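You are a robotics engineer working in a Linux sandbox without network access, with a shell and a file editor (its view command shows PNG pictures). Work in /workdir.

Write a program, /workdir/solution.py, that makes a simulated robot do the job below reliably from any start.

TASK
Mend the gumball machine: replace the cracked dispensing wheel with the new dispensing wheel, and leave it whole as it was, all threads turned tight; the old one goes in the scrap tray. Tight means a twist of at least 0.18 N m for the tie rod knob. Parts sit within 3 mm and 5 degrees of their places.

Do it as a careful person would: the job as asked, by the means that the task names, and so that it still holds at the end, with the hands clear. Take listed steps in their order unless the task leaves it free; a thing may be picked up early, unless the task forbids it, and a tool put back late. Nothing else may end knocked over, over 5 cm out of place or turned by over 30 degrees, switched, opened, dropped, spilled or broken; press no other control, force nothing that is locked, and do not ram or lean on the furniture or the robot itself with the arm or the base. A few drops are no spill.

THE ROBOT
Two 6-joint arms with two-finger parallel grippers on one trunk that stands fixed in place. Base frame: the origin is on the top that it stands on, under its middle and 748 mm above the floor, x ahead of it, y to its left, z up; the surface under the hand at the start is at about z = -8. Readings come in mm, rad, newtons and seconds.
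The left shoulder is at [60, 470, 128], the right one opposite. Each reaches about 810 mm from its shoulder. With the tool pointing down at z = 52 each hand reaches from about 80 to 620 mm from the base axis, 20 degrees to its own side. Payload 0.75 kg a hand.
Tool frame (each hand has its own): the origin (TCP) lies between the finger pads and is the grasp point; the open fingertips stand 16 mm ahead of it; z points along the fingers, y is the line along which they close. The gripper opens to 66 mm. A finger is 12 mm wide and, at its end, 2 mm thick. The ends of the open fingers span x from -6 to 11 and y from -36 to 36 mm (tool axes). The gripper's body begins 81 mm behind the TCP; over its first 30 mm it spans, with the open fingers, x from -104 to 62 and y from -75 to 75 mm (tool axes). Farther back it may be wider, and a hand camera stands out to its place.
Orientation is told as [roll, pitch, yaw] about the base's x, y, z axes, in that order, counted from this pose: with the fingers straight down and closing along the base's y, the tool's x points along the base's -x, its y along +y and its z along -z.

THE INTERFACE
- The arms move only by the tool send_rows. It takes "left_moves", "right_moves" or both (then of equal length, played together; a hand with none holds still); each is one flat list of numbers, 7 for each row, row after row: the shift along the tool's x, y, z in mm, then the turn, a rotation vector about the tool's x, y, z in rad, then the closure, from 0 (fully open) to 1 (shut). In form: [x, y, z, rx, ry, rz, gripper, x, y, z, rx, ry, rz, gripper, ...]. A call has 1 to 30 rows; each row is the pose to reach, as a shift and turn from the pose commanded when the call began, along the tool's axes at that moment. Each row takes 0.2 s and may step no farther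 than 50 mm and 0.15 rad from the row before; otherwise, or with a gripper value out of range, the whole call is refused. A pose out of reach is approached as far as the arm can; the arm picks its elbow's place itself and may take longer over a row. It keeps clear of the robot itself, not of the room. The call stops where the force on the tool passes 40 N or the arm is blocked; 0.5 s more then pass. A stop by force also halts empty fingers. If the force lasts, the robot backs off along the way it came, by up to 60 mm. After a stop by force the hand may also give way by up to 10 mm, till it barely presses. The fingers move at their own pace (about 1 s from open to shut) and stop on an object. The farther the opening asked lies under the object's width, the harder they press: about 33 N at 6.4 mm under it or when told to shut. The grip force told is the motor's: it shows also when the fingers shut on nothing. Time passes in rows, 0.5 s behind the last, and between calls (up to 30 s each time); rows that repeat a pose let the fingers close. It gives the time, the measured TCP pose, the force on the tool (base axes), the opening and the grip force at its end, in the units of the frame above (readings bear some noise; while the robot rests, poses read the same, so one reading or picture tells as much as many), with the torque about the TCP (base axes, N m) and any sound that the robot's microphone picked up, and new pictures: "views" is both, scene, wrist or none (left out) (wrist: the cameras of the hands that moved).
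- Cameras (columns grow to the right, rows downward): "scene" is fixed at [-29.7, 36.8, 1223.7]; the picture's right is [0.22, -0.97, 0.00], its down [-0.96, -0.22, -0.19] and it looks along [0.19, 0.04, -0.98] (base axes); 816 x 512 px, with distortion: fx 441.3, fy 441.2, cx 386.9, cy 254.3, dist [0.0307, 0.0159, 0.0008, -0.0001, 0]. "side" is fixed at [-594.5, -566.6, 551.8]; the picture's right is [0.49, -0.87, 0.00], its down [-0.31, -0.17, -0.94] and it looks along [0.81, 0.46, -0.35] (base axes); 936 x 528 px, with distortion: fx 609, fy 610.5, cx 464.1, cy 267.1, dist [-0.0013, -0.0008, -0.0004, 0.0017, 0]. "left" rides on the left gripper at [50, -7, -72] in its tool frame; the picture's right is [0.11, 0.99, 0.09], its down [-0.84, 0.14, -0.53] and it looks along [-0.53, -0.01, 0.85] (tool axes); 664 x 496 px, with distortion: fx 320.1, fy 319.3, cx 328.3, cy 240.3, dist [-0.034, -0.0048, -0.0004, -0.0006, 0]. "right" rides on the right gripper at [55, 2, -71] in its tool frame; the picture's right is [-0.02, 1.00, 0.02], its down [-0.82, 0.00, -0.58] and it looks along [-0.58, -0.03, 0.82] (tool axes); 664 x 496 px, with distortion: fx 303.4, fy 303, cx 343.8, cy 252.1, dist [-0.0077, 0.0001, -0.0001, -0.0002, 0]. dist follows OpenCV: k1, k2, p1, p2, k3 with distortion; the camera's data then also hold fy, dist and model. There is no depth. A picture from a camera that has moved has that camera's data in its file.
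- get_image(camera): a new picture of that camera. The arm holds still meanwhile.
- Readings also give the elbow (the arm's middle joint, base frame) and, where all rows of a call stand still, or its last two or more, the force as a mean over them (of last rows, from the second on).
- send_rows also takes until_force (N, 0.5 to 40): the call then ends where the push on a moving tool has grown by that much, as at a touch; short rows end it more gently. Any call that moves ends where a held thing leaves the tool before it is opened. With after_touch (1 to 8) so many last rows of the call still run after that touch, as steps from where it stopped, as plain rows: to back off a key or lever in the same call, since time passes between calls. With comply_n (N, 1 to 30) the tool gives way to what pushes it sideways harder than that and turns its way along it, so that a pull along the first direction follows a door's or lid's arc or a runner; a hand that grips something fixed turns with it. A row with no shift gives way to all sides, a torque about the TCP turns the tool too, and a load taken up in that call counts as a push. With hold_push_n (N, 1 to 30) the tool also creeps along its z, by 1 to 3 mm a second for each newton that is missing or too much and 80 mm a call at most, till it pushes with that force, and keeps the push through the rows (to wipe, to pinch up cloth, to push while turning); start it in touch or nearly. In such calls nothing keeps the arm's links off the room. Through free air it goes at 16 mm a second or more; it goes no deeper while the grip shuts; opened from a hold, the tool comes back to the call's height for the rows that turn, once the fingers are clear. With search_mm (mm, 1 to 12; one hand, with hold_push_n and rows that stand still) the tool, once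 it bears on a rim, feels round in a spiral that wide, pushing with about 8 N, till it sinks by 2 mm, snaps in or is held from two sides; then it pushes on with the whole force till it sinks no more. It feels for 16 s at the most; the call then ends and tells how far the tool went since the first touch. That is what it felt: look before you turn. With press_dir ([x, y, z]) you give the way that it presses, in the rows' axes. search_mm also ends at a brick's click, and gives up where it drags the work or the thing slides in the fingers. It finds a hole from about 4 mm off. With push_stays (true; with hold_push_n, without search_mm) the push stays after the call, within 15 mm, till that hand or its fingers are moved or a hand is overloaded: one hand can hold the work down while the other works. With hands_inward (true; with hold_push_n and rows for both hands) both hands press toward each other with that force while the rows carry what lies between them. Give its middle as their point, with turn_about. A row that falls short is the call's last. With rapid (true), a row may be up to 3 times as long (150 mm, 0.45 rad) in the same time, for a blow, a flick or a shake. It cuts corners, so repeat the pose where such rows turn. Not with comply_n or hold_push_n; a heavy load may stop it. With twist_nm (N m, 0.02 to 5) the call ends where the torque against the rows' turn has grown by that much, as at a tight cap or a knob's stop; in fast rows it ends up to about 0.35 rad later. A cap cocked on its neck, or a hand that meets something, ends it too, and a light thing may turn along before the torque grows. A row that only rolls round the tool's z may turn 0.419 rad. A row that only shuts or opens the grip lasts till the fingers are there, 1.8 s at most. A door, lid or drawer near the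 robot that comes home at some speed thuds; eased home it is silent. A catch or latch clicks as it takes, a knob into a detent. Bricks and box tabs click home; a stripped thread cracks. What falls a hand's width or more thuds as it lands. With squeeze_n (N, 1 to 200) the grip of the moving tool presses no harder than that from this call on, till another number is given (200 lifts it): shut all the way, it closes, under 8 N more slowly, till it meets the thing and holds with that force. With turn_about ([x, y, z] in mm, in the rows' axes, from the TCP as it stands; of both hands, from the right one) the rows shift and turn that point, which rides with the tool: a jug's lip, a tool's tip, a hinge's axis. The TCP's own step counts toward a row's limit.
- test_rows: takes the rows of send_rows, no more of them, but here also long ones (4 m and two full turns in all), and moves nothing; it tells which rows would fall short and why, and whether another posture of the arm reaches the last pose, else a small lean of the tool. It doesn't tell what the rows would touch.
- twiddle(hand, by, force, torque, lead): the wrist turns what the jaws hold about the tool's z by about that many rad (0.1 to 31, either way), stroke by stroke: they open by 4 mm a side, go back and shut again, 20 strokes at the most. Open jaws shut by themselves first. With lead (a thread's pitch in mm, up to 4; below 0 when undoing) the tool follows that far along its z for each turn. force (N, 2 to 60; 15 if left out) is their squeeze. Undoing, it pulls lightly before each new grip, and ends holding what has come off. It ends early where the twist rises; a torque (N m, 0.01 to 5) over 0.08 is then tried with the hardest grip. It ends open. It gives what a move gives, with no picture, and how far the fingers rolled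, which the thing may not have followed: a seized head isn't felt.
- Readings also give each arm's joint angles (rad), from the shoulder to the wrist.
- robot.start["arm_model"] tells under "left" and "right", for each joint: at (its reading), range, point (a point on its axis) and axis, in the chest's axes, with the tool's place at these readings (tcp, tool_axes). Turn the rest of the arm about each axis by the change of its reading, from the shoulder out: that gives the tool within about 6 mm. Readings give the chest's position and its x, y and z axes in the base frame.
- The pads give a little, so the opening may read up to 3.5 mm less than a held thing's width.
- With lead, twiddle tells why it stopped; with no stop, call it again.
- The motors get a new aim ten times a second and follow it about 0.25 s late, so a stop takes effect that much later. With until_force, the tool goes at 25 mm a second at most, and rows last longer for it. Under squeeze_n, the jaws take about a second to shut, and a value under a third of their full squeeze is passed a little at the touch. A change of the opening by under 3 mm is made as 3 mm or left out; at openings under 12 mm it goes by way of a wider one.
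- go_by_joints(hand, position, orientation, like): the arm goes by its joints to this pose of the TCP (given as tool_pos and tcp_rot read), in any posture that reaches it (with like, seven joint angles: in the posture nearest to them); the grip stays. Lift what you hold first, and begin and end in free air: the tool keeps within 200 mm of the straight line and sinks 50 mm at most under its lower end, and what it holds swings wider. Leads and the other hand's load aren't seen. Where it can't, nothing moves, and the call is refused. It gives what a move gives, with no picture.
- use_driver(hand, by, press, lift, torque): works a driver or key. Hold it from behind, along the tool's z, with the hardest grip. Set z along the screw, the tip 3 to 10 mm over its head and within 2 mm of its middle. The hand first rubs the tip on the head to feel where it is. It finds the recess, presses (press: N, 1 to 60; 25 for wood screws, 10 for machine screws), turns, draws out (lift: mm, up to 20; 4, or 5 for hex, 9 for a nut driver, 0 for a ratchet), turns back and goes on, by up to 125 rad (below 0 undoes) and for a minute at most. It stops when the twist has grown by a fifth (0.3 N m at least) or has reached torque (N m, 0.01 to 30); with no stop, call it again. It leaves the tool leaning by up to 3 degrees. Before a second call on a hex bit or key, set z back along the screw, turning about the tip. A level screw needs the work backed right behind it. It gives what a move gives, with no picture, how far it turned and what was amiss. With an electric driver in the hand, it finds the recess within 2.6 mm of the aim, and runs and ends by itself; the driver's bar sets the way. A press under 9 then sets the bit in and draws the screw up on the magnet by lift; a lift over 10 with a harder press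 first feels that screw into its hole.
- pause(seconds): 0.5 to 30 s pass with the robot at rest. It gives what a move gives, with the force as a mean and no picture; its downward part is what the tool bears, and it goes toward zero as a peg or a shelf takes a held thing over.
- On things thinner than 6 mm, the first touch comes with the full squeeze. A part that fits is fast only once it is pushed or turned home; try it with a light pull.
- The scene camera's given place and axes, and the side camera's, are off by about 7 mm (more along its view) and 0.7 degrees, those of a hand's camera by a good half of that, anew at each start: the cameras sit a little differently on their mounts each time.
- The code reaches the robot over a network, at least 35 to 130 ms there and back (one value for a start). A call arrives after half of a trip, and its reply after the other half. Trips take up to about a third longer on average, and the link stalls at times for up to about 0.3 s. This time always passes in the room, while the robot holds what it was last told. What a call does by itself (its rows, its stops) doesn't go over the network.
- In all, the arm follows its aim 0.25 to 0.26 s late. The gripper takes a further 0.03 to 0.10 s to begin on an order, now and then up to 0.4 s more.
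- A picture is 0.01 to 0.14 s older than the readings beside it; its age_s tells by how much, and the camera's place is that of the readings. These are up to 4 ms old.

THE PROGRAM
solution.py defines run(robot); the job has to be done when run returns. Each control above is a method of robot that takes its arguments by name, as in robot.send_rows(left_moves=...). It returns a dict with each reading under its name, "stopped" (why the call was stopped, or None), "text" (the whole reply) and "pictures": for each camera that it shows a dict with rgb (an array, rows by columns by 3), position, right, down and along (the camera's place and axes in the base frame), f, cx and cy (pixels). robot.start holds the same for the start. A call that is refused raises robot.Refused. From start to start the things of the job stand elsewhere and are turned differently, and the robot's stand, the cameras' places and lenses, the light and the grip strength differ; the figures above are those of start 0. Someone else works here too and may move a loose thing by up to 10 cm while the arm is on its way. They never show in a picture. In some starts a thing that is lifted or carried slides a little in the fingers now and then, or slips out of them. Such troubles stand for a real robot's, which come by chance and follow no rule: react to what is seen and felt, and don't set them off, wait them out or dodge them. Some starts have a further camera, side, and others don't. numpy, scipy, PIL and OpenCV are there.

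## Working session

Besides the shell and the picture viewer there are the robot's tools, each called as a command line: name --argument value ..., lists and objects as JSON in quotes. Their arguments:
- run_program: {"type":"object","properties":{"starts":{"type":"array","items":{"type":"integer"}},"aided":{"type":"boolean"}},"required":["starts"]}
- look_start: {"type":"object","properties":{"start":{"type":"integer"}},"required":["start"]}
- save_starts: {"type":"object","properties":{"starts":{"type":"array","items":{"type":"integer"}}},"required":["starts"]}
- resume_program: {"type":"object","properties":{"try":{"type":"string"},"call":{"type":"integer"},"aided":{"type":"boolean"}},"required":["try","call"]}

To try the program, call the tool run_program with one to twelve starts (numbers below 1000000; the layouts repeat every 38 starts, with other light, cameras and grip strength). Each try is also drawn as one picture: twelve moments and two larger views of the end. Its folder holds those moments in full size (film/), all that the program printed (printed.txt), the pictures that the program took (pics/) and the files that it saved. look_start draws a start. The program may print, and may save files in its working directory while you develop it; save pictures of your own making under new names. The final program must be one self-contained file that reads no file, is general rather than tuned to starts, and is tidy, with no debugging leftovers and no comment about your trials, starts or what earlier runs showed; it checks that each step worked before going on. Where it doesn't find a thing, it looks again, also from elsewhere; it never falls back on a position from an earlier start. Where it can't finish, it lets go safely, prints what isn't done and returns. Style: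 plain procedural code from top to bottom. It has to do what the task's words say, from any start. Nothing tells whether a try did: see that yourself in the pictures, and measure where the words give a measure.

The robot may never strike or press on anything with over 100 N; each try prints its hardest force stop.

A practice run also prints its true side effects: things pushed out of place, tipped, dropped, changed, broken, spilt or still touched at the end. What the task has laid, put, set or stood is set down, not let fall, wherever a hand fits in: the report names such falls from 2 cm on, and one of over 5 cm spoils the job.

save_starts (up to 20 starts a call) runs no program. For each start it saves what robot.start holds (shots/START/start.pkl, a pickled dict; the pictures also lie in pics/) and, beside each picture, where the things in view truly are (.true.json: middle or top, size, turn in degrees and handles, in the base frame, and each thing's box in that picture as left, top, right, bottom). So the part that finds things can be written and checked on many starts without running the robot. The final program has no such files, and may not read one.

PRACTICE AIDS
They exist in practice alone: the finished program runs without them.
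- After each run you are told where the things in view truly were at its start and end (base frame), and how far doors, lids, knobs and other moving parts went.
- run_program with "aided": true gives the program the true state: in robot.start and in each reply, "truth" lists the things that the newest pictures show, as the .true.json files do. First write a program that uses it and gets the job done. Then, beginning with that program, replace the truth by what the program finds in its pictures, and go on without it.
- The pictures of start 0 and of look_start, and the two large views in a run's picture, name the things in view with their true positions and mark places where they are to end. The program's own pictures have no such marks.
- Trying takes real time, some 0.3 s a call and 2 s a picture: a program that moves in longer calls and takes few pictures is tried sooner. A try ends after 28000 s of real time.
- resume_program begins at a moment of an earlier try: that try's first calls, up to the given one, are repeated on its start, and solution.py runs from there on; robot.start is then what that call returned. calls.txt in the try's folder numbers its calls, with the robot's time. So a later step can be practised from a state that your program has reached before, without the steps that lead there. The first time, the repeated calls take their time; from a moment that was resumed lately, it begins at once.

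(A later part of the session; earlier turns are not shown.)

run_program --starts '[110,111,112,113,114,115,116,117,118,119,120,121]'

```text
start 110: the program ran to its end; ended at 650 s after 502 calls; force stops 0; side effects: none; picture: runs/036_start110/film.png
truly, at the start (base frame, mm): new dispensing wheel middle [54.0, -283.0, 10.0], turned 158.0 degrees; machine globe middle [186.0, -38.0, 160.0], turned -68.0 degrees; machine lid middle [186.0, -38.0, 226.0], turned -68.0 degrees; tie rod knob middle [186.0, -38.0, 185.0], turned -68.0 degrees; cracked dispensing wheel middle [186.0, -38.0, 102.0], turned -68.0 degrees; gum scrap top [236.0, -301.0, -2.0], turned -95.0 degrees; machine leaflet middle [436.0, -224.0, 137.0], turned -90.0 degrees; scrap tray middle [236.0, -301.0, 12.0], turned -95.0 degrees
truly, at the end (base frame, mm): new dispensing wheel middle [185.0, -38.0, 102.0], turned 172.0 degrees; machine globe middle [186.0, -38.0, 160.0], turned -69.0 degrees; machine lid middle [186.0, -38.0, 226.0], turned -68.0 degrees; tie rod knob middle [186.0, -37.0, 185.0], turned 64.0 degrees; cracked dispensing wheel middle [236.0, -302.0, 14.0], turned -99.0 degrees; gum scrap top [236.0, -301.0, -2.0], turned -95.0 degrees; scrap tray middle [236.0, -301.0, 12.0], turned -95.0 degrees; machine body middle [181.0, -39.0, 58.0], turned -68.0 degrees; machine leaflet middle [436.0, -224.0, 137.0], turned -90.0 degrees
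The machine is mended.

start 111: the program ran to its end; ended at 641 s after 480 calls; force stops 0; side effects: none; picture: runs/036_start111/film.png
truly, at the start (base frame, mm): new dispensing wheel middle [91.0, -96.0, 11.0], turned 119.0 degrees; machine globe middle [187.0, 29.0, 142.0], turned -101.0 degrees; machine lid middle [187.0, 29.0, 199.0], turned -101.0 degrees; tie rod knob middle [187.0, 29.0, 164.0], turned -101.0 degrees; cracked dispensing wheel middle [187.0, 29.0, 91.0], turned -101.0 degrees; gum scrap top [219.0, -225.0, 1.0], turned -99.0 degrees; machine leaflet middle [488.0, -111.0, 140.0], turned -81.0 degrees; scrap tray middle [219.0, -225.0, 14.0], turned -99.0 degrees; machine body middle [182.0, 30.0, 53.0], turned -101.0 degrees
truly, at the end (base frame, mm): new dispensing wheel middle [191.0, 29.0, 91.0], turned 140.0 degrees; machine globe middle [190.0, 29.0, 142.0], turned -101.0 degrees; machine lid middle [189.0, 29.0, 199.0], turned -92.0 degrees; tie rod knob middle [190.0, 29.0, 164.0], turned 87.0 degrees; cracked dispensing wheel middle [219.0, -224.0, 15.0], turned -120.0 degrees; gum scrap top [219.0, -225.0, 1.0], turned -99.0 degrees; scrap tray middle [219.0, -225.0, 14.0], turned -99.0 degrees; machine body middle [186.0, 30.0, 53.0], turned -100.0 degrees
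The machine is mended.

start 112: the program ran to its end; ended at 614 s after 458 calls; force stops 0; side effects: none; picture: runs/036_start112/film.png
truly, at the start (base frame, mm): new dispensing wheel middle [24.0, -264.0, 10.0], turned 97.0 degrees; machine globe middle [169.0, -30.0, 158.0], turned -92.0 degrees; machine lid middle [169.0, -30.0, 221.0], turned -92.0 degrees; tie rod knob middle [169.0, -30.0, 182.0], turned -92.0 degrees; cracked dispensing wheel middle [169.0, -30.0, 100.0], turned -92.0 degrees; gum scrap top [217.0, -285.0, -2.0], turned -87.0 degrees; scrap tray middle [217.0, -285.0, 13.0], turned -87.0 degrees; machine leaflet middle [435.0, -148.0, 134.0], turned -86.0 degrees
truly, at the end (base frame, mm): new dispensing wheel middle [168.0, -28.0, 100.0], turned 148.0 degrees; machine globe middle [168.0, -27.0, 158.0], turned -92.0 degrees; machine lid middle [168.0, -28.0, 221.0], turned -91.0 degrees; tie rod knob middle [168.0, -29.0, 182.0], turned -68.0 degrees; cracked dispensing wheel middle [218.0, -283.0, 14.0], turned -119.0 degrees; gum scrap top [217.0, -284.0, -2.0], turned -87.0 degrees; scrap tray middle [217.0, -284.0, 13.0], turned -87.0 degrees; machine body middle [163.0, -29.0, 57.0], turned -92.0 degrees; machine leaflet middle [435.0, -148.0, 134.0], turned -86.0 degrees
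The machine is mended.

start 113: the program ran to its end; ended at 677 s after 494 calls; force stops 0; side effects: none; picture: runs/036_start113/film.png
truly, at the start (base frame, mm): new dispensing wheel middle [33.0, -299.0, 11.0], turned 47.0 degrees; machine globe middle [176.0, -36.0, 155.0], turned -83.0 degrees; machine lid middle [176.0, -36.0, 217.0], turned -83.0 degrees; tie rod knob middle [176.0, -36.0, 178.0], turned -83.0 degrees; cracked dispensing wheel middle [176.0, -36.0, 99.0], turned -83.0 degrees; gum scrap top [170.0, -313.0, 0.0], turned -109.0 degrees; machine leaflet middle [414.0, -239.0, 119.0], turned -77.0 degrees; scrap tray middle [170.0, -313.0, 13.0], turned -109.0 degrees
truly, at the end (base frame, mm): new dispensing wheel middle [176.0, -35.0, 99.0], turned 37.0 degrees; machine globe middle [177.0, -34.0, 155.0], turned -78.0 degrees; machine lid middle [177.0, -35.0, 217.0], turned -84.0 degrees; tie rod knob middle [176.0, -34.0, 178.0], turned 157.0 degrees; cracked dispensing wheel middle [171.0, -303.0, 15.0], turned -101.0 degrees; gum scrap top [170.0, -313.0, 0.0], turned -109.0 degrees; scrap tray middle [170.0, -313.0, 13.0], turned -109.0 degrees; machine body middle [171.0, -35.0, 57.0], turned -84.0 degrees; machine leaflet middle [414.0, -239.0, 119.0], turned -77.0 degrees
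The machine is mended.

start 114: the program ran to its end; ended at 651 s after 469 calls; force stops 0; side effects: none; picture: runs/036_start114/film.png
truly, at the start (base frame, mm): new dispensing wheel middle [32.0, -213.0, 9.0], turned -104.0 degrees; machine globe middle [196.0, -27.0, 161.0], turned -96.0 degrees; machine lid middle [196.0, -27.0, 227.0], turned -96.0 degrees; tie rod knob middle [196.0, -27.0, 186.0], turned -96.0 degrees; cracked dispensing wheel middle [196.0, -27.0, 102.0], turned -96.0 degrees; gum scrap top [213.0, -340.0, -4.0], turned -79.0 degrees; scrap tray middle [213.0, -340.0, 9.0], turned -79.0 degrees; machine leaflet middle [538.0, -232.0, 117.0], turned -98.0 degrees
truly, at the end (base frame, mm): new dispensing wheel middle [197.0, -26.0, 102.0], turned -96.0 degrees; machine globe middle [197.0, -25.0, 161.0], turned -97.0 degrees; machine lid middle [196.0, -25.0, 227.0], turned -86.0 degrees; tie rod knob middle [197.0, -27.0, 186.0], turned 175.0 degrees; cracked dispensing wheel middle [212.0, -341.0, 12.0], turned -129.0 degrees; gum scrap top [213.0, -340.0, -4.0], turned -79.0 degrees; scrap tray middle [213.0, -340.0, 9.0], turned -79.0 degrees; machine body middle [191.0, -26.0, 57.0], turned -96.0 degrees
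The machine is mended.

start 115: the program ran to its end; ended at 687 s after 494 calls; force stops 0; side effects: none; picture: runs/036_start115/film.png
truly, at the start (base frame, mm): new dispensing wheel middle [-6.0, -199.0, 11.0], turned 128.0 degrees; machine globe middle [186.0, 39.0, 143.0], turned -98.0 degrees; machine lid middle [186.0, 39.0, 200.0], turned -98.0 degrees; tie rod knob middle [186.0, 39.0, 164.0], turned -98.0 degrees; cracked dispensing wheel middle [186.0, 39.0, 92.0], turned -98.0 degrees; gum scrap top [231.0, -211.0, 2.0], turned -100.0 degrees; machine leaflet middle [474.0, -153.0, 139.0], turned -77.0 degrees; scrap tray middle [231.0, -211.0, 16.0], turned -100.0 degrees; machine body middle [181.0, 39.0, 53.0], turned -98.0 degrees
truly, at the end (base frame, mm): new dispensing wheel middle [187.0, 37.0, 92.0], turned 144.0 degrees; machine globe middle [186.0, 37.0, 143.0], turned -96.0 degrees; machine lid middle [186.0, 37.0, 200.0], turned -93.0 degrees; tie rod knob middle [186.0, 37.0, 164.0], turned -8.0 degrees; cracked dispensing wheel middle [233.0, -207.0, 16.0], turned -118.0 degrees; gum scrap top [231.0, -211.0, 2.0], turned -100.0 degrees; scrap tray middle [231.0, -211.0, 16.0], turned -100.0 degrees; machine body middle [181.0, 37.0, 53.0], turned -96.0 degrees
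The machine is mended.

start 116: the program ran to its end; ended at 638 s after 478 calls; force stops 0; side effects: none; picture: runs/036_start116/film.png
truly, at the start (base frame, mm): new dispensing wheel middle [12.0, -236.0, 13.0], turned -140.0 degrees; machine globe middle [201.0, -22.0, 153.0], turned -96.0 degrees; machine lid middle [201.0, -22.0, 214.0], turned -96.0 degrees; tie rod knob middle [201.0, -22.0, 176.0], turned -96.0 degrees; cracked dispensing wheel middle [201.0, -22.0, 99.0], turned -96.0 degrees; gum scrap top [254.0, -279.0, 2.0], turned -80.0 degrees; scrap tray middle [254.0, -279.0, 16.0], turned -80.0 degrees; machine leaflet middle [535.0, -267.0, 121.0], turned -98.0 degrees
truly, at the end (base frame, mm): new dispensing wheel middle [201.0, -22.0, 99.0], turned 143.0 degrees; machine globe middle [201.0, -22.0, 153.0], turned -98.0 degrees; machine lid middle [201.0, -22.0, 214.0], turned -93.0 degrees; tie rod knob middle [201.0, -23.0, 176.0], turned 50.0 degrees; cracked dispensing wheel middle [257.0, -276.0, 17.0], turned -120.0 degrees; gum scrap top [254.0, -279.0, 2.0], turned -80.0 degrees; scrap tray middle [254.0, -279.0, 16.0], turned -80.0 degrees; machine body middle [196.0, -22.0, 58.0], turned -97.0 degrees
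The machine is mended.

start 117: the program ran to its end; ended at 697 s after 488 calls; force stops 0; side effects: none; picture: runs/036_start117/film.png
truly, at the start (base frame, mm): new dispensing wheel middle [268.0, 180.0, 10.0], turned -69.0 degrees; machine globe middle [149.0, 10.0, 147.0], turned 88.0 degrees; machine lid middle [149.0, 10.0, 206.0], turned 88.0 degrees; tie rod knob middle [149.0, 10.0, 169.0], turned 88.0 degrees; cracked dispensing wheel middle [149.0, 10.0, 93.0], turned 88.0 degrees; gum scrap top [105.0, 270.0, -1.0], turned 105.0 degrees; scrap tray middle [105.0, 270.0, 13.0], turned 105.0 degrees; machine body middle [154.0, 10.0, 54.0], turned 88.0 degrees
truly, at the end (base frame, mm): new dispensing wheel middle [149.0, 8.0, 93.0], turned -151.0 degrees; machine globe middle [150.0, 8.0, 147.0], turned 88.0 degrees; machine lid middle [149.0, 9.0, 206.0], turned 91.0 degrees; tie rod knob middle [150.0, 8.0, 169.0], turned -174.0 degrees; cracked dispensing wheel middle [106.0, 271.0, 14.0], turned 90.0 degrees; gum scrap top [105.0, 270.0, -1.0], turned 105.0 degrees; scrap tray middle [105.0, 270.0, 13.0], turned 105.0 degrees; machine leaflet middle [-190.0, 119.0, 135.0], turned 89.0 degrees; machine body middle [155.0, 8.0, 54.0], turned 88.0 degrees
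The machine is mended.

start 118: the program ran to its end; ended at 406 s after 290 calls; force stops 0; side effects: gum wheel old was dropped, not set down; picture: runs/036_start118/film.png
truly, at the start (base frame, mm): new dispensing wheel middle [42.0, -194.0, 12.0], turned 17.0 degrees; machine globe middle [156.0, 1.0, 159.0], turned -92.0 degrees; machine lid middle [156.0, 1.0, 222.0], turned -92.0 degrees; tie rod knob middle [156.0, 1.0, 183.0], turned -92.0 degrees; cracked dispensing wheel middle [155.0, 2.0, 102.0], turned -92.0 degrees; gum scrap top [196.0, -266.0, 0.0], turned -86.0 degrees; machine leaflet middle [425.0, -311.0, 132.0], turned -83.0 degrees; scrap tray middle [196.0, -266.0, 13.0], turned -86.0 degrees
truly, at the end (base frame, mm): new dispensing wheel middle [42.0, -194.0, 12.0], turned 17.0 degrees; machine globe middle [277.0, 202.0, 55.0], turned -60.0 degrees; machine lid middle [97.0, 179.0, 10.0], turned -78.0 degrees; tie rod knob middle [148.0, 333.0, 81.0], turned 95.0 degrees; cracked dispensing wheel middle [217.0, -157.0, 17.0], turned 161.0 degrees; gum scrap top [196.0, -269.0, 0.0], turned -87.0 degrees; scrap tray middle [196.0, -269.0, 13.0], turned -87.0 degrees; machine leaflet middle [425.0, -311.0, 132.0], turned -83.0 degrees; machine body middle [151.0, 2.0, 59.0], turned -92.0 degrees
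The old wheel slipped out of the fingers.
Stopped: the old wheel is nowhere to be seen. Not done: scrapping the cracked wheel, fitting the new wheel, putting the globe back, putting the lid back, screwing the tie rod tight.

start 119: the program ran to its end; ended at 638 s after 474 calls; force stops 0; side effects: none; picture: runs/036_start119/film.png
truly, at the start (base frame, mm): new dispensing wheel middle [30.0, -311.0, 7.0], turned -4.0 degrees; machine globe middle [170.0, -22.0, 158.0], turned -83.0 degrees; machine lid middle [170.0, -22.0, 224.0], turned -83.0 degrees; tie rod knob middle [170.0, -22.0, 183.0], turned -83.0 degrees; cracked dispensing wheel middle [170.0, -22.0, 99.0], turned -83.0 degrees; gum scrap top [229.0, -268.0, -5.0], turned -90.0 degrees; machine leaflet middle [433.0, -250.0, 125.0], turned -75.0 degrees; scrap tray middle [229.0, -268.0, 8.0], turned -90.0 degrees; machine body middle [165.0, -22.0, 55.0], turned -83.0 degrees
truly, at the end (base frame, mm): new dispensing wheel middle [169.0, -22.0, 99.0], turned -83.0 degrees; machine globe middle [170.0, -21.0, 158.0], turned -83.0 degrees; machine lid middle [170.0, -22.0, 224.0], turned -83.0 degrees; tie rod knob middle [170.0, -22.0, 183.0], turned 114.0 degrees; cracked dispensing wheel middle [229.0, -269.0, 11.0], turned -111.0 degrees; gum scrap top [229.0, -268.0, -5.0], turned -90.0 degrees; scrap tray middle [229.0, -268.0, 8.0], turned -90.0 degrees; machine body middle [165.0, -22.0, 55.0], turned -83.0 degrees; machine leaflet middle [433.0, -250.0, 125.0], turned -75.0 degrees
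The machine is mended.

start 120: the program ran to its end; ended at 603 s after 435 calls; force stops 0; side effects: none; picture: runs/036_start120/film.png
truly, at the start (base frame, mm): new dispensing wheel middle [64.0, -194.0, 11.0], turned -24.0 degrees; machine globe middle [200.0, 81.0, 143.0], turned -105.0 degrees; machine lid middle [200.0, 81.0, 200.0], turned -105.0 degrees; tie rod knob middle [200.0, 81.0, 164.0], turned -105.0 degrees; cracked dispensing wheel middle [200.0, 81.0, 91.0], turned -105.0 degrees; gum scrap top [228.0, -187.0, 0.0], turned -107.0 degrees; machine body middle [196.0, 82.0, 53.0], turned -105.0 degrees; machine leaflet middle [488.0, -89.0, 120.0], turned -99.0 degrees; scrap tray middle [228.0, -187.0, 13.0], turned -107.0 degrees
truly, at the end (base frame, mm): new dispensing wheel middle [203.0, 82.0, 91.0], turned 19.0 degrees; machine globe middle [203.0, 84.0, 143.0], turned -103.0 degrees; machine lid middle [203.0, 83.0, 200.0], turned -102.0 degrees; tie rod knob middle [203.0, 83.0, 164.0], turned -78.0 degrees; cracked dispensing wheel middle [227.0, -187.0, 14.0], turned -119.0 degrees; gum scrap top [228.0, -187.0, 0.0], turned -107.0 degrees; scrap tray middle [228.0, -187.0, 13.0], turned -107.0 degrees; machine body middle [198.0, 84.0, 53.0], turned -102.0 degrees
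The machine is mended.

start 121: the program ran to its end; ended at 606 s after 457 calls; force stops 0; side effects: none; picture: runs/036_start121/film.png
truly, at the start (base frame, mm): new dispensing wheel middle [7.0, -165.0, 11.0], turned -83.0 degrees; machine globe middle [194.0, 49.0, 161.0], turned -107.0 degrees; machine lid middle [194.0, 49.0, 225.0], turned -107.0 degrees; tie rod knob middle [194.0, 49.0, 185.0], turned -107.0 degrees; cracked dispensing wheel middle [194.0, 49.0, 102.0], turned -107.0 degrees; gum scrap top [182.0, -236.0, -1.0], turned -94.0 degrees; machine leaflet middle [436.0, -124.0, 124.0], turned -115.0 degrees; scrap tray middle [182.0, -236.0, 13.0], turned -94.0 degrees; machine body middle [189.0, 51.0, 59.0], turned -107.0 degrees
truly, at the end (base frame, mm): new dispensing wheel middle [195.0, 49.0, 102.0], turned -107.0 degrees; machine globe middle [196.0, 49.0, 161.0], turned -109.0 degrees; machine lid middle [196.0, 48.0, 225.0], turned -113.0 degrees; tie rod knob middle [195.0, 48.0, 185.0], turned -77.0 degrees; cracked dispensing wheel middle [183.0, -235.0, 15.0], turned -121.0 degrees; gum scrap top [182.0, -236.0, -1.0], turned -94.0 degrees; scrap tray middle [182.0, -236.0, 13.0], turned -94.0 degrees; machine body middle [190.0, 50.0, 59.0], turned -107.0 degrees
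The machine is mended.
```

View /workdir/runs/036_start118/film.png

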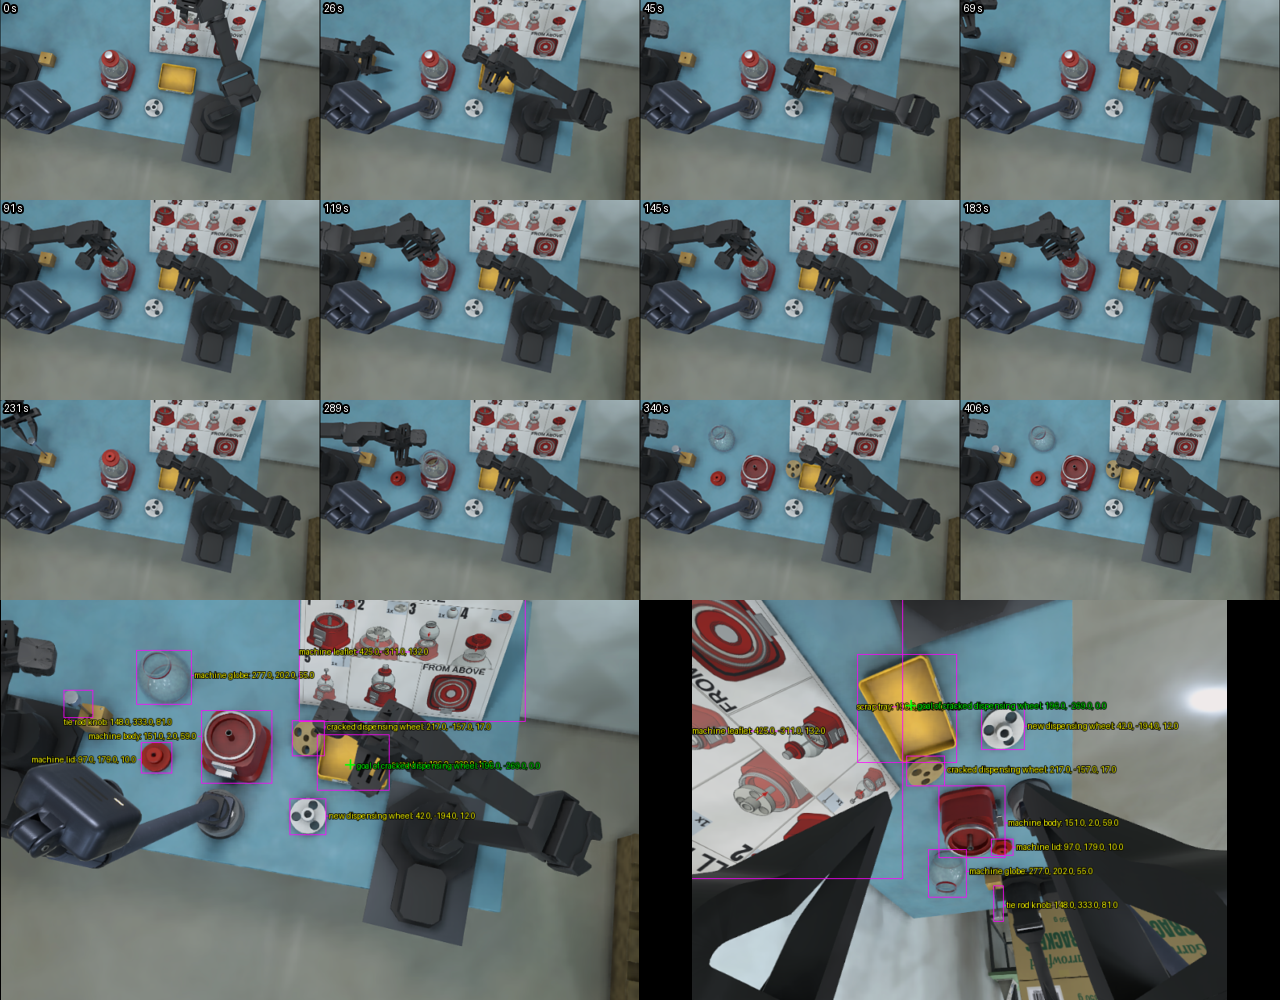

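View /workdir/runs/036_start114/film.png

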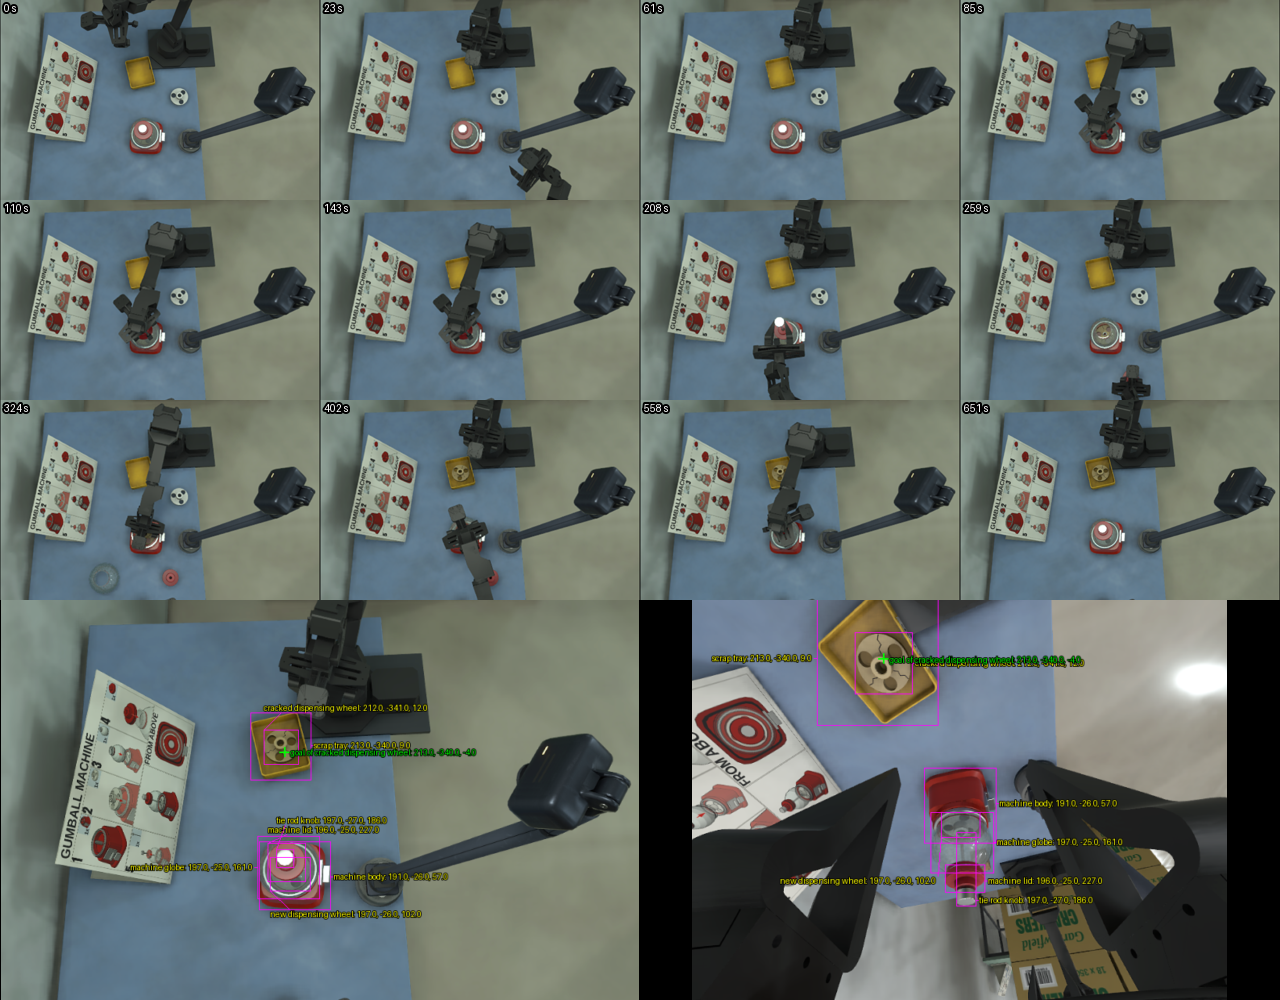

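```bash
cd /workdir && md5sum solution.py && cp solution.py bak/solution_036.py && cp -r dev bak/dev_036; ls runs/036_start118 runs/036_start118/film; ls runs/036_start118/pics | tail -40; tail -45 runs/036_start118/calls.txt | cut -c1-220
```

```text
ff35794171eca600b89d7f6ecd81c54d  solution.py
runs/036_start118:
calls.txt
film
film.png
pics
printed.txt
solution.py

runs/036_start118/film:
00_0s.png
01_26s.png
02_45s.png
03_69s.png
04_91s.png
05_119s.png
06_145s.png
07_183s.png
08_231s.png
09_289s.png
10_340s.png
11_406s.png
288_right.json
288_right.png
290_right.json
290_right.png
292_right.json
292_right.png
294_right.json
294_right.png
296_right.json
296_right.png
299_right.json
299_right.png
301_right.json
301_right.png
303_right.json
303_right.png
305_right.json
305_right.png
307_right.json
307_right.png
308_left.json
308_left.png
310_left.json
310_left.png
312_left.json
312_left.png
315_left.json
315_left.png
317_left.json
317_left.png
319_left.json
319_left.png
321_left.json
321_left.png
323_left.json
323_left.png
325_left.json
325_left.png
327_left.json
327_left.png
246 331.3 s send_rows
247 333.9 s send_rows
248 335.3 s send_rows
249 337.5 s send_rows
250 340.3 s send_rows
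251 340.4 s get_image
252 343.7 s send_rows
253 343.8 s get_image
254 347.1 s send_rows
255 347.1 s get_image
256 350.2 s send_rows
257 350.3 s get_image
258 355.6 s send_rows
259 355.7 s get_image
260 358.5 s send_rows
261 358.6 s get_image
262 360.6 s send_rows
263 360.7 s get_image
264 363.4 s send_rows
265 363.4 s get_image
266 366.3 s send_rows
267 366.4 s get_image
268 369.1 s send_rows
269 369.1 s get_image
270 369.9 s get_image
271 372.7 s send_rows
272 372.8 s get_image
273 376.9 s send_rows
274 377.0 s get_image
275 382.2 s send_rows
276 382.3 s get_image
277 385.2 s send_rows
278 385.3 s get_image
279 387.1 s send_rows
280 387.2 s get_image
281 389.5 s send_rows
282 389.6 s get_image
283 392.0 s send_rows
284 392.1 s get_image
285 394.7 s send_rows
286 394.8 s get_image
287 398.9 s send_rows
288 398.9 s get_image
289 401.4 s send_rows
290 406.1 s send_rows
```

```bash
cd /workdir && cat dev/f_job.py
```

```text
# ---------------------------------------------------------------- handling the parts

# Per part, in mm at scale 1: the ledge that the fingertips stay above, the width between them,
# and the tool's lean in rad. The rod is taken with the hand rolled over, so that the camera sees its tip.
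GRASPS = {"old wheel": (12, 30, 0.3), "new wheel": (12, 30, 0.3), "globe": (103, 62, 0.45), "lid": (13, 37.5, 0.45),
          "rod": (-21, 30, 1.2)}
# Per part: its height in the machine (the rod's before it is screwed in), and how far above that it
# enters each opening on its way.
SEATS = {"old wheel": (93, [38, 13]), "new wheel": (93, [38, 13]), "globe": (108.5, [10]), "lid": (220.3, [8]),
         "rod": (277, [125.5, 11])}
# Where to try next when a part catches on a rim: along and across the hand's heading.
PECKS = np.array([(0, 0), (0, 0), (-1, 0), (1, 0), (0, 1), (0, -1), (-2, 0), (2, 0), (1, 1), (-1, -1), (-1, 1),
                  (1, -1), (0, 2), (0, -2)])
ANY_YAW = np.arange(36) * np.pi / 18


def seat_of(name):
    """Where a part sits in the machine; the rod's seat is corrected by where it was seen when it came out."""
    return apply(scaled_pose("machine"), SEATS[name][0] * UP) + (name == "rod") * STATE.get("rod seat", 0)


def stack_up(names):
    STATE["stack"] = names
    for name in names:
        KNOWN[name] = np.r_[seat_of(name), KNOWN["machine"][3:]]


def skew_of(part):
    """A part's tilt as a turn vector, or no turn if it stands about upright."""
    return np.r_[pack(part)[3:5], 0] * (part[2, 2] < np.cos(0.1))


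def grasp_pose(name, part, heading, steeper=0.0):
    ledge, _, lean = GRASPS[name]
    axes = turn(skew_of(part)) @ hand_axes(heading, lean - steeper, np.pi * (name == "rod"))
    return frame(apply(part, (ledge * KNOWN["machine"][6] + 11) * UP) - axes @ [4, 0, 10], axes)


def backed(pose, back, up):
    return shifted(pose, up * UP - back * level(heading_of(pose)))


def nudged(pose, along_and_across):
    return shifted(pose, turn(heading_of(pose) * UP)[:, :2] @ along_and_across)


def way_off(pose):
    """A near and a far pose by which the hand leaves a grasp: backward if it leans, else straight up."""
    back = np.clip(pose[:3, 2] @ level(heading_of(pose)) / 0.29, 0, 1)
    return backed(pose, 17 * back, 20 - 14 * back), backed(pose, 35 * back, 45 - 10 * back)


def seat_yaws(name):
    """The yaws at which a part sits in the machine as it did before; any will do for the rod."""
    count = {"new wheel": 3, "rod": 36}.get(name, 1)
    return KNOWN["machine"][5] + STATE["phase"] * (count == 3) + np.arange(count) * 2 * np.pi / count


def choose_approach(hand, name):
    """The heading and steepness at which a part is easiest to take and, if it goes in, to seat."""
    def merit(approach):
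        heading, steeper = approach
        pose = grasp_pose(name, pose_of(name), heading, steeper)
        here = min(ease(hand, near) for near in (pose, way_off(pose)[1], shifted(pose, way_out(name) * UP)))
        if name in STATE["stack"] or name in ("rod", "old wheel") or here < -15:
            return 10 * min(here + 15, 0) + here - 50 * abs(steeper)
        above = frame(seat_of(name) + 50 * UP)
        there = max(-30, *(ease(hand, grasp_pose(name, above, heading + yaw - KNOWN[name][5], steeper))
                           for yaw in seat_yaws(name)))
        return min(here, there) + 0.2 * max(here, there) - 50 * abs(steeper)

    headings = polar(hand, KNOWN[name])[0] + np.arange(-12, 13) * 0.15
    return max(itertools.product(headings, [0] if name == "rod" else [0, 0.25, 0.5, -0.25]), key=merit)


def follow_lid(view):
    """Find the seated lid in a close view; the rod, if it is in, stands in its middle."""
    sight = locate("lid", [view], [5, 5, 1], 20, 0.45)
    if "rod" in STATE["stack"]:
        KNOWN["rod"][:2] = KNOWN["lid"][:2]
    return sight


def check_part(hand, name):
    """From just behind a free part, see whether it is there and refine its pose."""
    view = shoot(hand)
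    if name == "rod" and name in STATE["stack"]:
        return follow_lid(view) and locate(name, [view], [2, 2, 5], 20, 0.45)
    if name == "rod" or skew_of(pose_of(name)).any():
        return locate(name, [view], [4, 4, 3, 0.04, 0.04], 20, 0.35)
    return recognize(name, view, [KNOWN[name][:2]])


def take(hand, name):
    """Grip a part. Tells whether it was there."""
    width = GRASPS[name][1] * KNOWN[name][6]
    for _ in range(6):
        approach, before = choose_approach(hand, name), KNOWN[name].copy()
        STATE["grip"][hand] = max(0.0, 1 - (width + 22) / 66)
        travel(hand, way_off(grasp_pose(name, pose_of(name), *approach))[1])
        if not check_part(hand, name):
            return False
        change = np.abs(KNOWN[name] - before)
        if change[:2].max() > 12 or (change[5] > 0.25 and name not in STATE["stack"]):
            continue
        pose = grasp_pose(name, pose_of(name), *approach)
        settle(hand, way_off(pose)[0], 2.0)
        settle(hand, pose, 1.1, 5.0)
        STATE["width"] = set_gap(hand, 0)
        if abs(STATE["width"] - width) < 3:
            STATE["held"][name] = hand, np.linalg.inv(tool(hand))
            STATE["origin"] = KNOWN[name].copy(), way_out(name)
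            return True
        set_gap(hand, width + 22)
        move(hand, *way_off(pose), step=10)
    raise Stuck("the %s cannot be gripped" % name)


def lies_on_machine(hand, name):
    """Look whether a part sits in the machine or lies askew on it."""
    KNOWN[name][:5] = *seat_of(name), 0, 0
    sight_machine(hand)
    views = look_at(hand, apply(scaled_pose(name), GRASPS[name][0] * UP), 190, 0, 0.45)
    if name == "rod" or not views:
        return check_part(hand, name)
    wheel = name.endswith("wheel")
    guesses = [KNOWN[name] + np.r_[aside * level(way) + rise * UP, tilt * level(way + np.pi / 2)[:2], yaw, 0, 0, 0]
               for aside, rise, tilt in ((2, 0, 0), (8, 5, -0.17), (22, 12, 0), (15, 25, 0.4))
               for way in ANY_YAW[::6] for yaw in ((0, 0.7, -0.7) if wheel else [0])]
    return try_guesses(name, views[0], guesses, [15, 15, 8, 0.2, 0.2, 0.5 * wheel], 0.66)


def find_again(hand, name):
    """Look for a part that is not where it was believed, and return the hand that is to take it."""
    if name in STATE["stack"]:
        if lies_on_machine(hand, name):
            return hand
        STATE["stack"].remove(name)
    if name == "rod":
        KNOWN[name][:5] = *stand_seat(), 0, 0
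        return hand
    if name == "globe":
        stand_globe_up(hand)
    else:
        search_table(name, [hand], KNOWN[name][6])
    hand = nearer_hand(KNOWN["tray" if name == "old wheel" else name])
    sight_machine(hand)
    return hand


def foot_of(name):
    return apply(scaled_pose(name), -ROD_LENGTH * (name == "rod") * UP)


def foot_in_hand(hand, name):
    return apply(np.linalg.inv(tool(hand)), foot_of(name))


def way_out(name):
    """How far a part must rise to be clear of what it sits in."""
    if name in STATE["stack"]:
        return SEATS[name][1][0] * KNOWN[name][6] + 15
    return (stand_top() - foot_of(name))[2] + 15 if name == "rod" else 15


def lift(hand, name):
    clear = shifted(tool(hand), way_out(name) * UP)
    if name in STATE["stack"]:
        STATE["stack"].remove(name)
    if not any(move(hand, clear, step=7) for _ in range(2)):
        raise Stuck("the %s does not come free" % name)


def check_grip(name, view, tilt=0.06):
    """Measure how a part lies in the fingers; it may have slid down in them."""
    guesses = [KNOWN[name] - slide * np.eye(9)[2] for slide in (0, 5, 10)]
    return try_guesses(name, view, guesses, [6, 6, 5, tilt, tilt, 0.1 * name.endswith("wheel")], 0.45)


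def stand_top():
    return apply(scaled_pose("stand"), 53.3 * UP)


def stand_seat():
    """Where the rod's top is when the rod stands in its stand."""
    return apply(scaled_pose("stand"), 9.5 * UP) + ROD_LENGTH * KNOWN["rod"][6] * UP


def carrying_pose(hand, name, place, yaw):
    """The tool's pose that brings the held part upright to a place."""
    return frame(place, turn(yaw * UP)) @ np.linalg.inv(pose_of(name)) @ tool(hand)


def choose_yaw(hand, name, place, yaws, rise):
    """The greatest ease with which the held part can be lowered to a place, and the yaw for it."""
    return max((min(ease(hand, carrying_pose(hand, name, place + up * UP, yaw)) for up in (0, rise + 15)), yaw)
               for yaw in yaws)


def hover(hand, name, place, yaw, aside=0.0):
    """Hold the part a little above a place, if need be aside of it, and return the view from there."""
    pose = nudged(carrying_pose(hand, name, place + 17 * UP, yaw), [-abs(aside) / 4, aside])
    travel(hand, pose)
    settle(hand, pose, 6.0)
    return shoot(hand)


def gauge_rod(hand):
    """Measure where the held rod's tip is, against the plain top of its stand. The rod may have swung in the grip."""
    place = stand_top() + ROD_LENGTH * KNOWN["rod"][6] * UP
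    hinge = STATE["held"]["rod"][1][1, :2]
    for aside, least in ((14, 0.9), (-14, 0.85), (14, 0.7), (-14, 0.55)):
        view = hover(hand, "rod", place, choose_yaw(hand, "rod", stand_seat(), ANY_YAW, 44)[1], aside)
        before = KNOWN["rod"].copy()
        for swing in (0, 0.08, -0.08, 0.16, -0.16, 0.3, -0.3):
            KNOWN["rod"][3:5] += swing * hinge
            check_grip("rod", view)
            if locate("rod", [{**view, "detail": "shaft"}], [0, 0, 0, 0.1, 0.1], 14, least, (3, 3, 3)):
                return locate("stand", [view], [6, 6, 1, 0, 0, 0.02], 14, 0.45)
            KNOWN["rod"] = before.copy()
    raise Stuck("the tie rod's tip cannot be made out")


def put(hand, name, target, yaws, mouths, slack, follow=None, descend=lower):
    """Carry the held part over target(), feel it down till it bears, and let go once it is home.

    follow(view) brings the target up to date while the part hovers."""
    top, rod = max(mouths, default=0), name == "rod"
    for peck in PECKS:
        if rod:
            gauge_rod(hand)
        for _ in range(3):
            place = target()
            yaw = choose_yaw(hand, name, place, yaws, top)[1]
            view = hover(hand, name, place + top * UP, yaw, 14 * rod)
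            check_grip(name, view, 0 if rod else 0.06)
            if follow:
                follow(view)
            if np.linalg.norm(target() - place) < 12:
                break
        pose = nudged(carrying_pose(hand, name, target(), yaw), 1.8 * peck)
        for height, within in ((16, 3.0), (7, 0.8 if mouths else 3.0)):
            settle(hand, shifted(pose, (top + height) * UP), within, 5.0, foot_in_hand(hand, name))
        home = descend(hand, pose, mouths) < slack
        if home and (not rod or check_grip(name, {**shoot(hand), "detail": "seated rod"}, 0)):
            let_go_of(name)
            return withdraw(hand)
        settle(hand, shifted(pose, (top + 15) * UP), 6.0, 7.0)
    raise Stuck("the %s does not go into its place" % name)


def withdraw(hand):
    """Open the fingers and leave a part, rising first so as not to brush it."""
    set_gap(hand, STATE["width"] + 22)
    move(hand, shifted(tool(hand), 18 * UP), way_off(tool(hand))[1], step=8)


def transfer(hand, name, deliver, *details):
    """Take a part and deliver it, anew if it has been moved, slips out or does not end up right."""
    for _ in range(7):
        try:
            if take(hand, name):
                lift(hand, name)
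                if deliver(hand, name, *details):
                    return
                continue
        except Slipped:
            print("The %s slipped out of the fingers." % name)
            withdraw(hand)
            if np.linalg.norm(foot_of(name)[:2] - KNOWN["machine"][:2]) < 130:
                STATE["stack"].append(name)
        hand = find_again(hand, name)
        if deliver is onto_table and name not in STATE["stack"]:
            return
    raise Stuck("the %s does not stay where it belongs" % name)


def into_stand(hand, name):
    STATE.setdefault("rod seat", STATE["origin"][0][:3] - seat_of(name))
    depth = 44 * KNOWN["stand"][6]
    put(hand, name, stand_seat, ANY_YAW, [depth], depth - 18)
    return check_part(hand, name)


def onto_table(hand, name, spot):
    put(hand, name, lambda: spot, ANY_YAW, [], 8)
    return check_part(hand, name)


def into_tray(hand, name):
    def follow(view):
        if not locate("tray", [view], LOOKS["tray"][3], 20):
            search_table("tray", [hand], KNOWN["tray"][6])

    put(hand, name, lambda: KNOWN["tray"][:3] + 4 * UP, ANY_YAW, [35], 8, follow)
    check_part(hand, name)
    sight_tray(hand)
    inside = np.abs(apply(np.linalg.inv(scaled_pose("tray")), KNOWN[name][:3]))
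    return (inside < [45, 30, 12]).all()


def lower_rod(hand, pose, mouths):
    """Pass the rod through the lid, draw lid and globe to the machine's axis with it, and set it on the thread."""
    if lower(hand, shifted(pose, 35 * UP), [mouths[0] - 35], 5) > -10:
        return mouths[0]
    pose = shifted(pose, (seat_of("rod") - KNOWN["lid"][:3]) * [1, 1, 0])
    settle(hand, shifted(pose, 14 * UP), 1.0, 5.0, foot_in_hand(hand, "rod"))
    return lower(hand, pose, mouths[1:])


def into_machine(hand, name):
    below = {"lid": "globe", "rod": "lid"}.get(name, "machine")

    def follow(view):
        watch_machine(other(hand), 8)
        if below != "machine":
            KNOWN[below][3:5] = 0
            locate(below, [view], [5, 5, 1], 20, 0.45)

    def target():
        return np.r_[KNOWN[below][:2], seat_of(name)[2]]

    mouths = [mouth * KNOWN[name][6] for mouth in SEATS[name][1]]
    if name != "rod" and choose_yaw(hand, name, target(), seat_yaws(name), mouths[0])[0] < -12:
        # Held as it is, the part cannot be seated; it is taken anew from a better place.
        onto_table(hand, name, find_free_spot(hand, name))
        return False
    slack, descend = (2.0, lower_rod) if name == "rod" else (4.0, lower)
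    put(hand, name, target, seat_yaws(name), mouths, slack, follow, descend)
    STATE["stack"].append(name)
    if name == "rod":
        return True
    seen = locate(name, [shoot(hand)], [5, 5, 3, 0.05, 0.05, 0.2 * (name == "new wheel")], 20)
    off = KNOWN[name][:3] - target()
    turned = np.abs(wrap(KNOWN[name][5] - seat_yaws(name))).min()
    return seen and np.abs(off).max() < 4.5 and np.hypot(*KNOWN[name][3:5]) < 0.05 and turned < 0.06


# ---------------------------------------------------------------- the tie rod's thread

STROKE = 4.4
LEAD = 1.25 / (2 * np.pi)


def knob_pose(hand, out, spin):
    """The tool upright round the knob, which stands out by so many mm."""
    place = KNOWN["lid"][:3] + (28 * KNOWN["lid"][6] + 20 + out) * UP
    return frame(place, hand_axes(polar(hand, place)[0], 0, spin))


def reach_knob(hand, out):
    sight_machine(hand)
    pose = knob_pose(hand, out, 0)
    STATE["grip"][hand] = 0.25
    travel(hand, backed(pose, 55, 12))
    settle(hand, pose, 2.0)


def grip_knob(hand, out, spin):
    """Roll the open hand to a spin, centre it on the machine's axis and shut it on the knob."""
    width = GRASPS["rod"][1] * KNOWN["rod"][6]
    for _ in range(4):
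        roll(hand, spin - STATE["joints"][hand][5] - KNOWN[hand][5])
        if follow_lid(shoot(hand)):
            settle(hand, knob_pose(hand, out, spin), 1.3)
            relax(hand)
            if abs(set_gap(hand, 0) - width) < 3:
                return
            release_knob(hand)
        leave_knob(hand)
        reach_knob(hand, out)
    raise Stuck("the knob cannot be gripped")


def release_knob(hand):
    set_gap(hand, GRASPS["rod"][1] * KNOWN["rod"][6] + 16)


def leave_knob(hand):
    roll(hand, -STATE["joints"][hand][5])
    move(hand, backed(tool(hand), 55, 10), step=15)


def rod_is_free(hand):
    """Pull lightly on the knob and see whether the lid stays behind."""
    def lid_below_tool():
        before = KNOWN["lid"].copy()
        seen = locate("lid", [shoot(hand)], [2, 2, 8], 20, 0.3)
        depth, KNOWN["lid"] = tool(hand)[2, 3] - KNOWN["lid"][2], before
        return depth if seen else np.nan

    pose, first = tool(hand), lid_below_tool()
    move(hand, shifted(pose, 8 * UP), step=3)
    gained = lid_below_tool() - first
    move(hand, pose, step=3)
    return gained > 3


def unscrew(hand):
    reach_knob(hand, 0)
    turned = 0.0
    for stroke in range(20):
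        grip_knob(hand, min(turned * LEAD, 8), STROKE / 2)
        roll(hand, -STROKE, -1.5, twist_nm=0.25 if stroke else 1.0)
        turned += STROKE / 2 - STATE["joints"][hand][5]
        free = turned > 46 and rod_is_free(hand)
        release_knob(hand)
        if free:
            return leave_knob(hand)
    raise Stuck("the tie rod does not come out of its thread")


def tighten(hand):
    """Turn in small steps till the twist is well over what is asked or the fingers slide. Returns the twist."""
    grip_knob(hand, 0, -1.2)
    twists, gap = [], STATE["reading"][hand + "_finger_gap"]
    for _ in range(20):
        reply = roll(hand, 0.06)
        twists.append(reply[hand + "_torque"][2] - STATE["drag"])
        if len(twists) > 1 and (min(twists[-2:]) > 0.32 or reply[hand + "_finger_gap"] < gap - 1.2):
            break
    release_knob(hand)
    return np.mean(sorted(twists)[-3:])


def screw_in(hand):
    """Turn the rod in till it is tight, and tell whether its thread took."""
    reach_knob(hand, 8)
    drags = []
    for stroke in range(20):
        grip_knob(hand, max(8 - stroke * STROKE * LEAD, 0), -STROKE / 2)
        reply = roll(hand, STROKE, 1.5, 0.3 if stroke < 6 else 0.15, twist_nm=0.2)
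        free = stroke == 2 and rod_is_free(hand)
        release_knob(hand)
        if free:
            leave_knob(hand)
            return False
        if not reply["stopped"]:
            drags.append(reply[hand + "_torque"][2])
        elif len(drags) > 3:
            STATE["drag"] = np.median(drags)
            if tighten(hand) > 0.22:
                break
    else:
        raise Stuck("the tie rod does not come tight")
    leave_knob(hand)
    stack_up(STATE["stack"])
    KNOWN["rod"][2] -= 4
    if check_part(hand, "rod") and KNOWN["rod"][2] - KNOWN["lid"][2] > 50 * KNOWN["rod"][6] + 3:
        raise Stuck("the knob is tight but does not bear on the lid")
    return True


# ---------------------------------------------------------------- the job

def mend(todo):
    """Do the job, striking each stage off todo when it is done."""
    calibrate()
    scale = KNOWN["machine"][6]
    search_table("tray", HANDS[::-1], 1.0)
    fitter = nearer_hand(KNOWN["tray"])
    opener = other(fitter)
    search_table("new wheel", [fitter], scale)
    search_table("stand", [opener], scale)

    unscrew(nearer_hand(KNOWN["machine"]))
    sight_machine(opener)
    transfer(opener, "rod", into_stand)
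    kept_free = find_free_spot(opener, "globe")
    lid_spot = find_free_spot(opener, "lid", lambda _, spot: np.linalg.norm(spot - kept_free) > 170)
    transfer(opener, "lid", onto_table, lid_spot)
    transfer(opener, "globe", onto_table, find_free_spot(opener, "globe"))
    todo.pop(0)

    sight_tray(fitter)
    sight_machine(fitter)
    if not (check_part(fitter, "old wheel") or lies_on_machine(fitter, "old wheel")):
        raise Stuck("the cracked wheel cannot be made out")
    STATE["phase"] = KNOWN["old wheel"][5] - KNOWN["machine"][5]
    transfer(fitter, "old wheel", into_tray)
    todo.pop(0)

    for name in ("new wheel", "globe", "lid"):
        sight_machine(nearer_hand(KNOWN[name]))
        transfer(nearer_hand(KNOWN[name]), name, into_machine)
        todo.pop(0)

    for _ in range(3):
        sight_machine(opener)
        transfer(opener, "rod", into_machine)
        if screw_in(nearer_hand(KNOWN["machine"])):
            return
    raise Stuck("the tie rod's thread does not take")


def put_back(hand):
    """Return a held part to where it was taken from."""
    for name in held_by(hand):
        origin, rise = STATE["origin"]
        put(hand, name, lambda: origin[:3], [origin[5]], [rise - 15], 8)


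def let_go(hand):
    """Open shut fingers, having lowered what they hold till something bears it."""
    for name in held_by(hand):
        drop = foot_of(name)[2] - STATE["table"]
        lower(hand, shifted(tool(hand), -drop * UP), np.arange(10, drop, 10))
        let_go_of(name)
    if STATE["grip"][hand] == 1:
        set_gap(hand, STATE["reading"][hand + "_finger_gap"] + 20)


def back_away(hand):
    if clearance(apply(tool(hand), GRIPPER)) < 5:
        leave_knob(hand)


def run(robot):
    KNOWN.clear()
    STATE.clear()
    STATE.update(robot=robot, mount={}, held={}, stack=[], phase=0.0,
                 grip=dict.fromkeys(HANDS, 0.0), lead={hand: np.zeros(6) for hand in HANDS},
                 squint={hand: np.zeros(2) for hand in HANDS})
    load_arms(robot.start)
    todo = ["opening the machine", "scrapping the cracked wheel", "fitting the new wheel", "putting the globe back",
            "putting the lid back", "screwing the tie rod tight"]
    try:
        mend(todo)
        print("The machine is mended.")
    except (Stuck, robot.Refused) as trouble:
        print("Stopped: %s. Not done: %s." % (trouble, ", ".join(todo)))
    for hand in HANDS:
        for step in (put_back, let_go, back_away, rest):
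            with contextlib.suppress(Stuck, Slipped, robot.Refused):
                step(hand)
```

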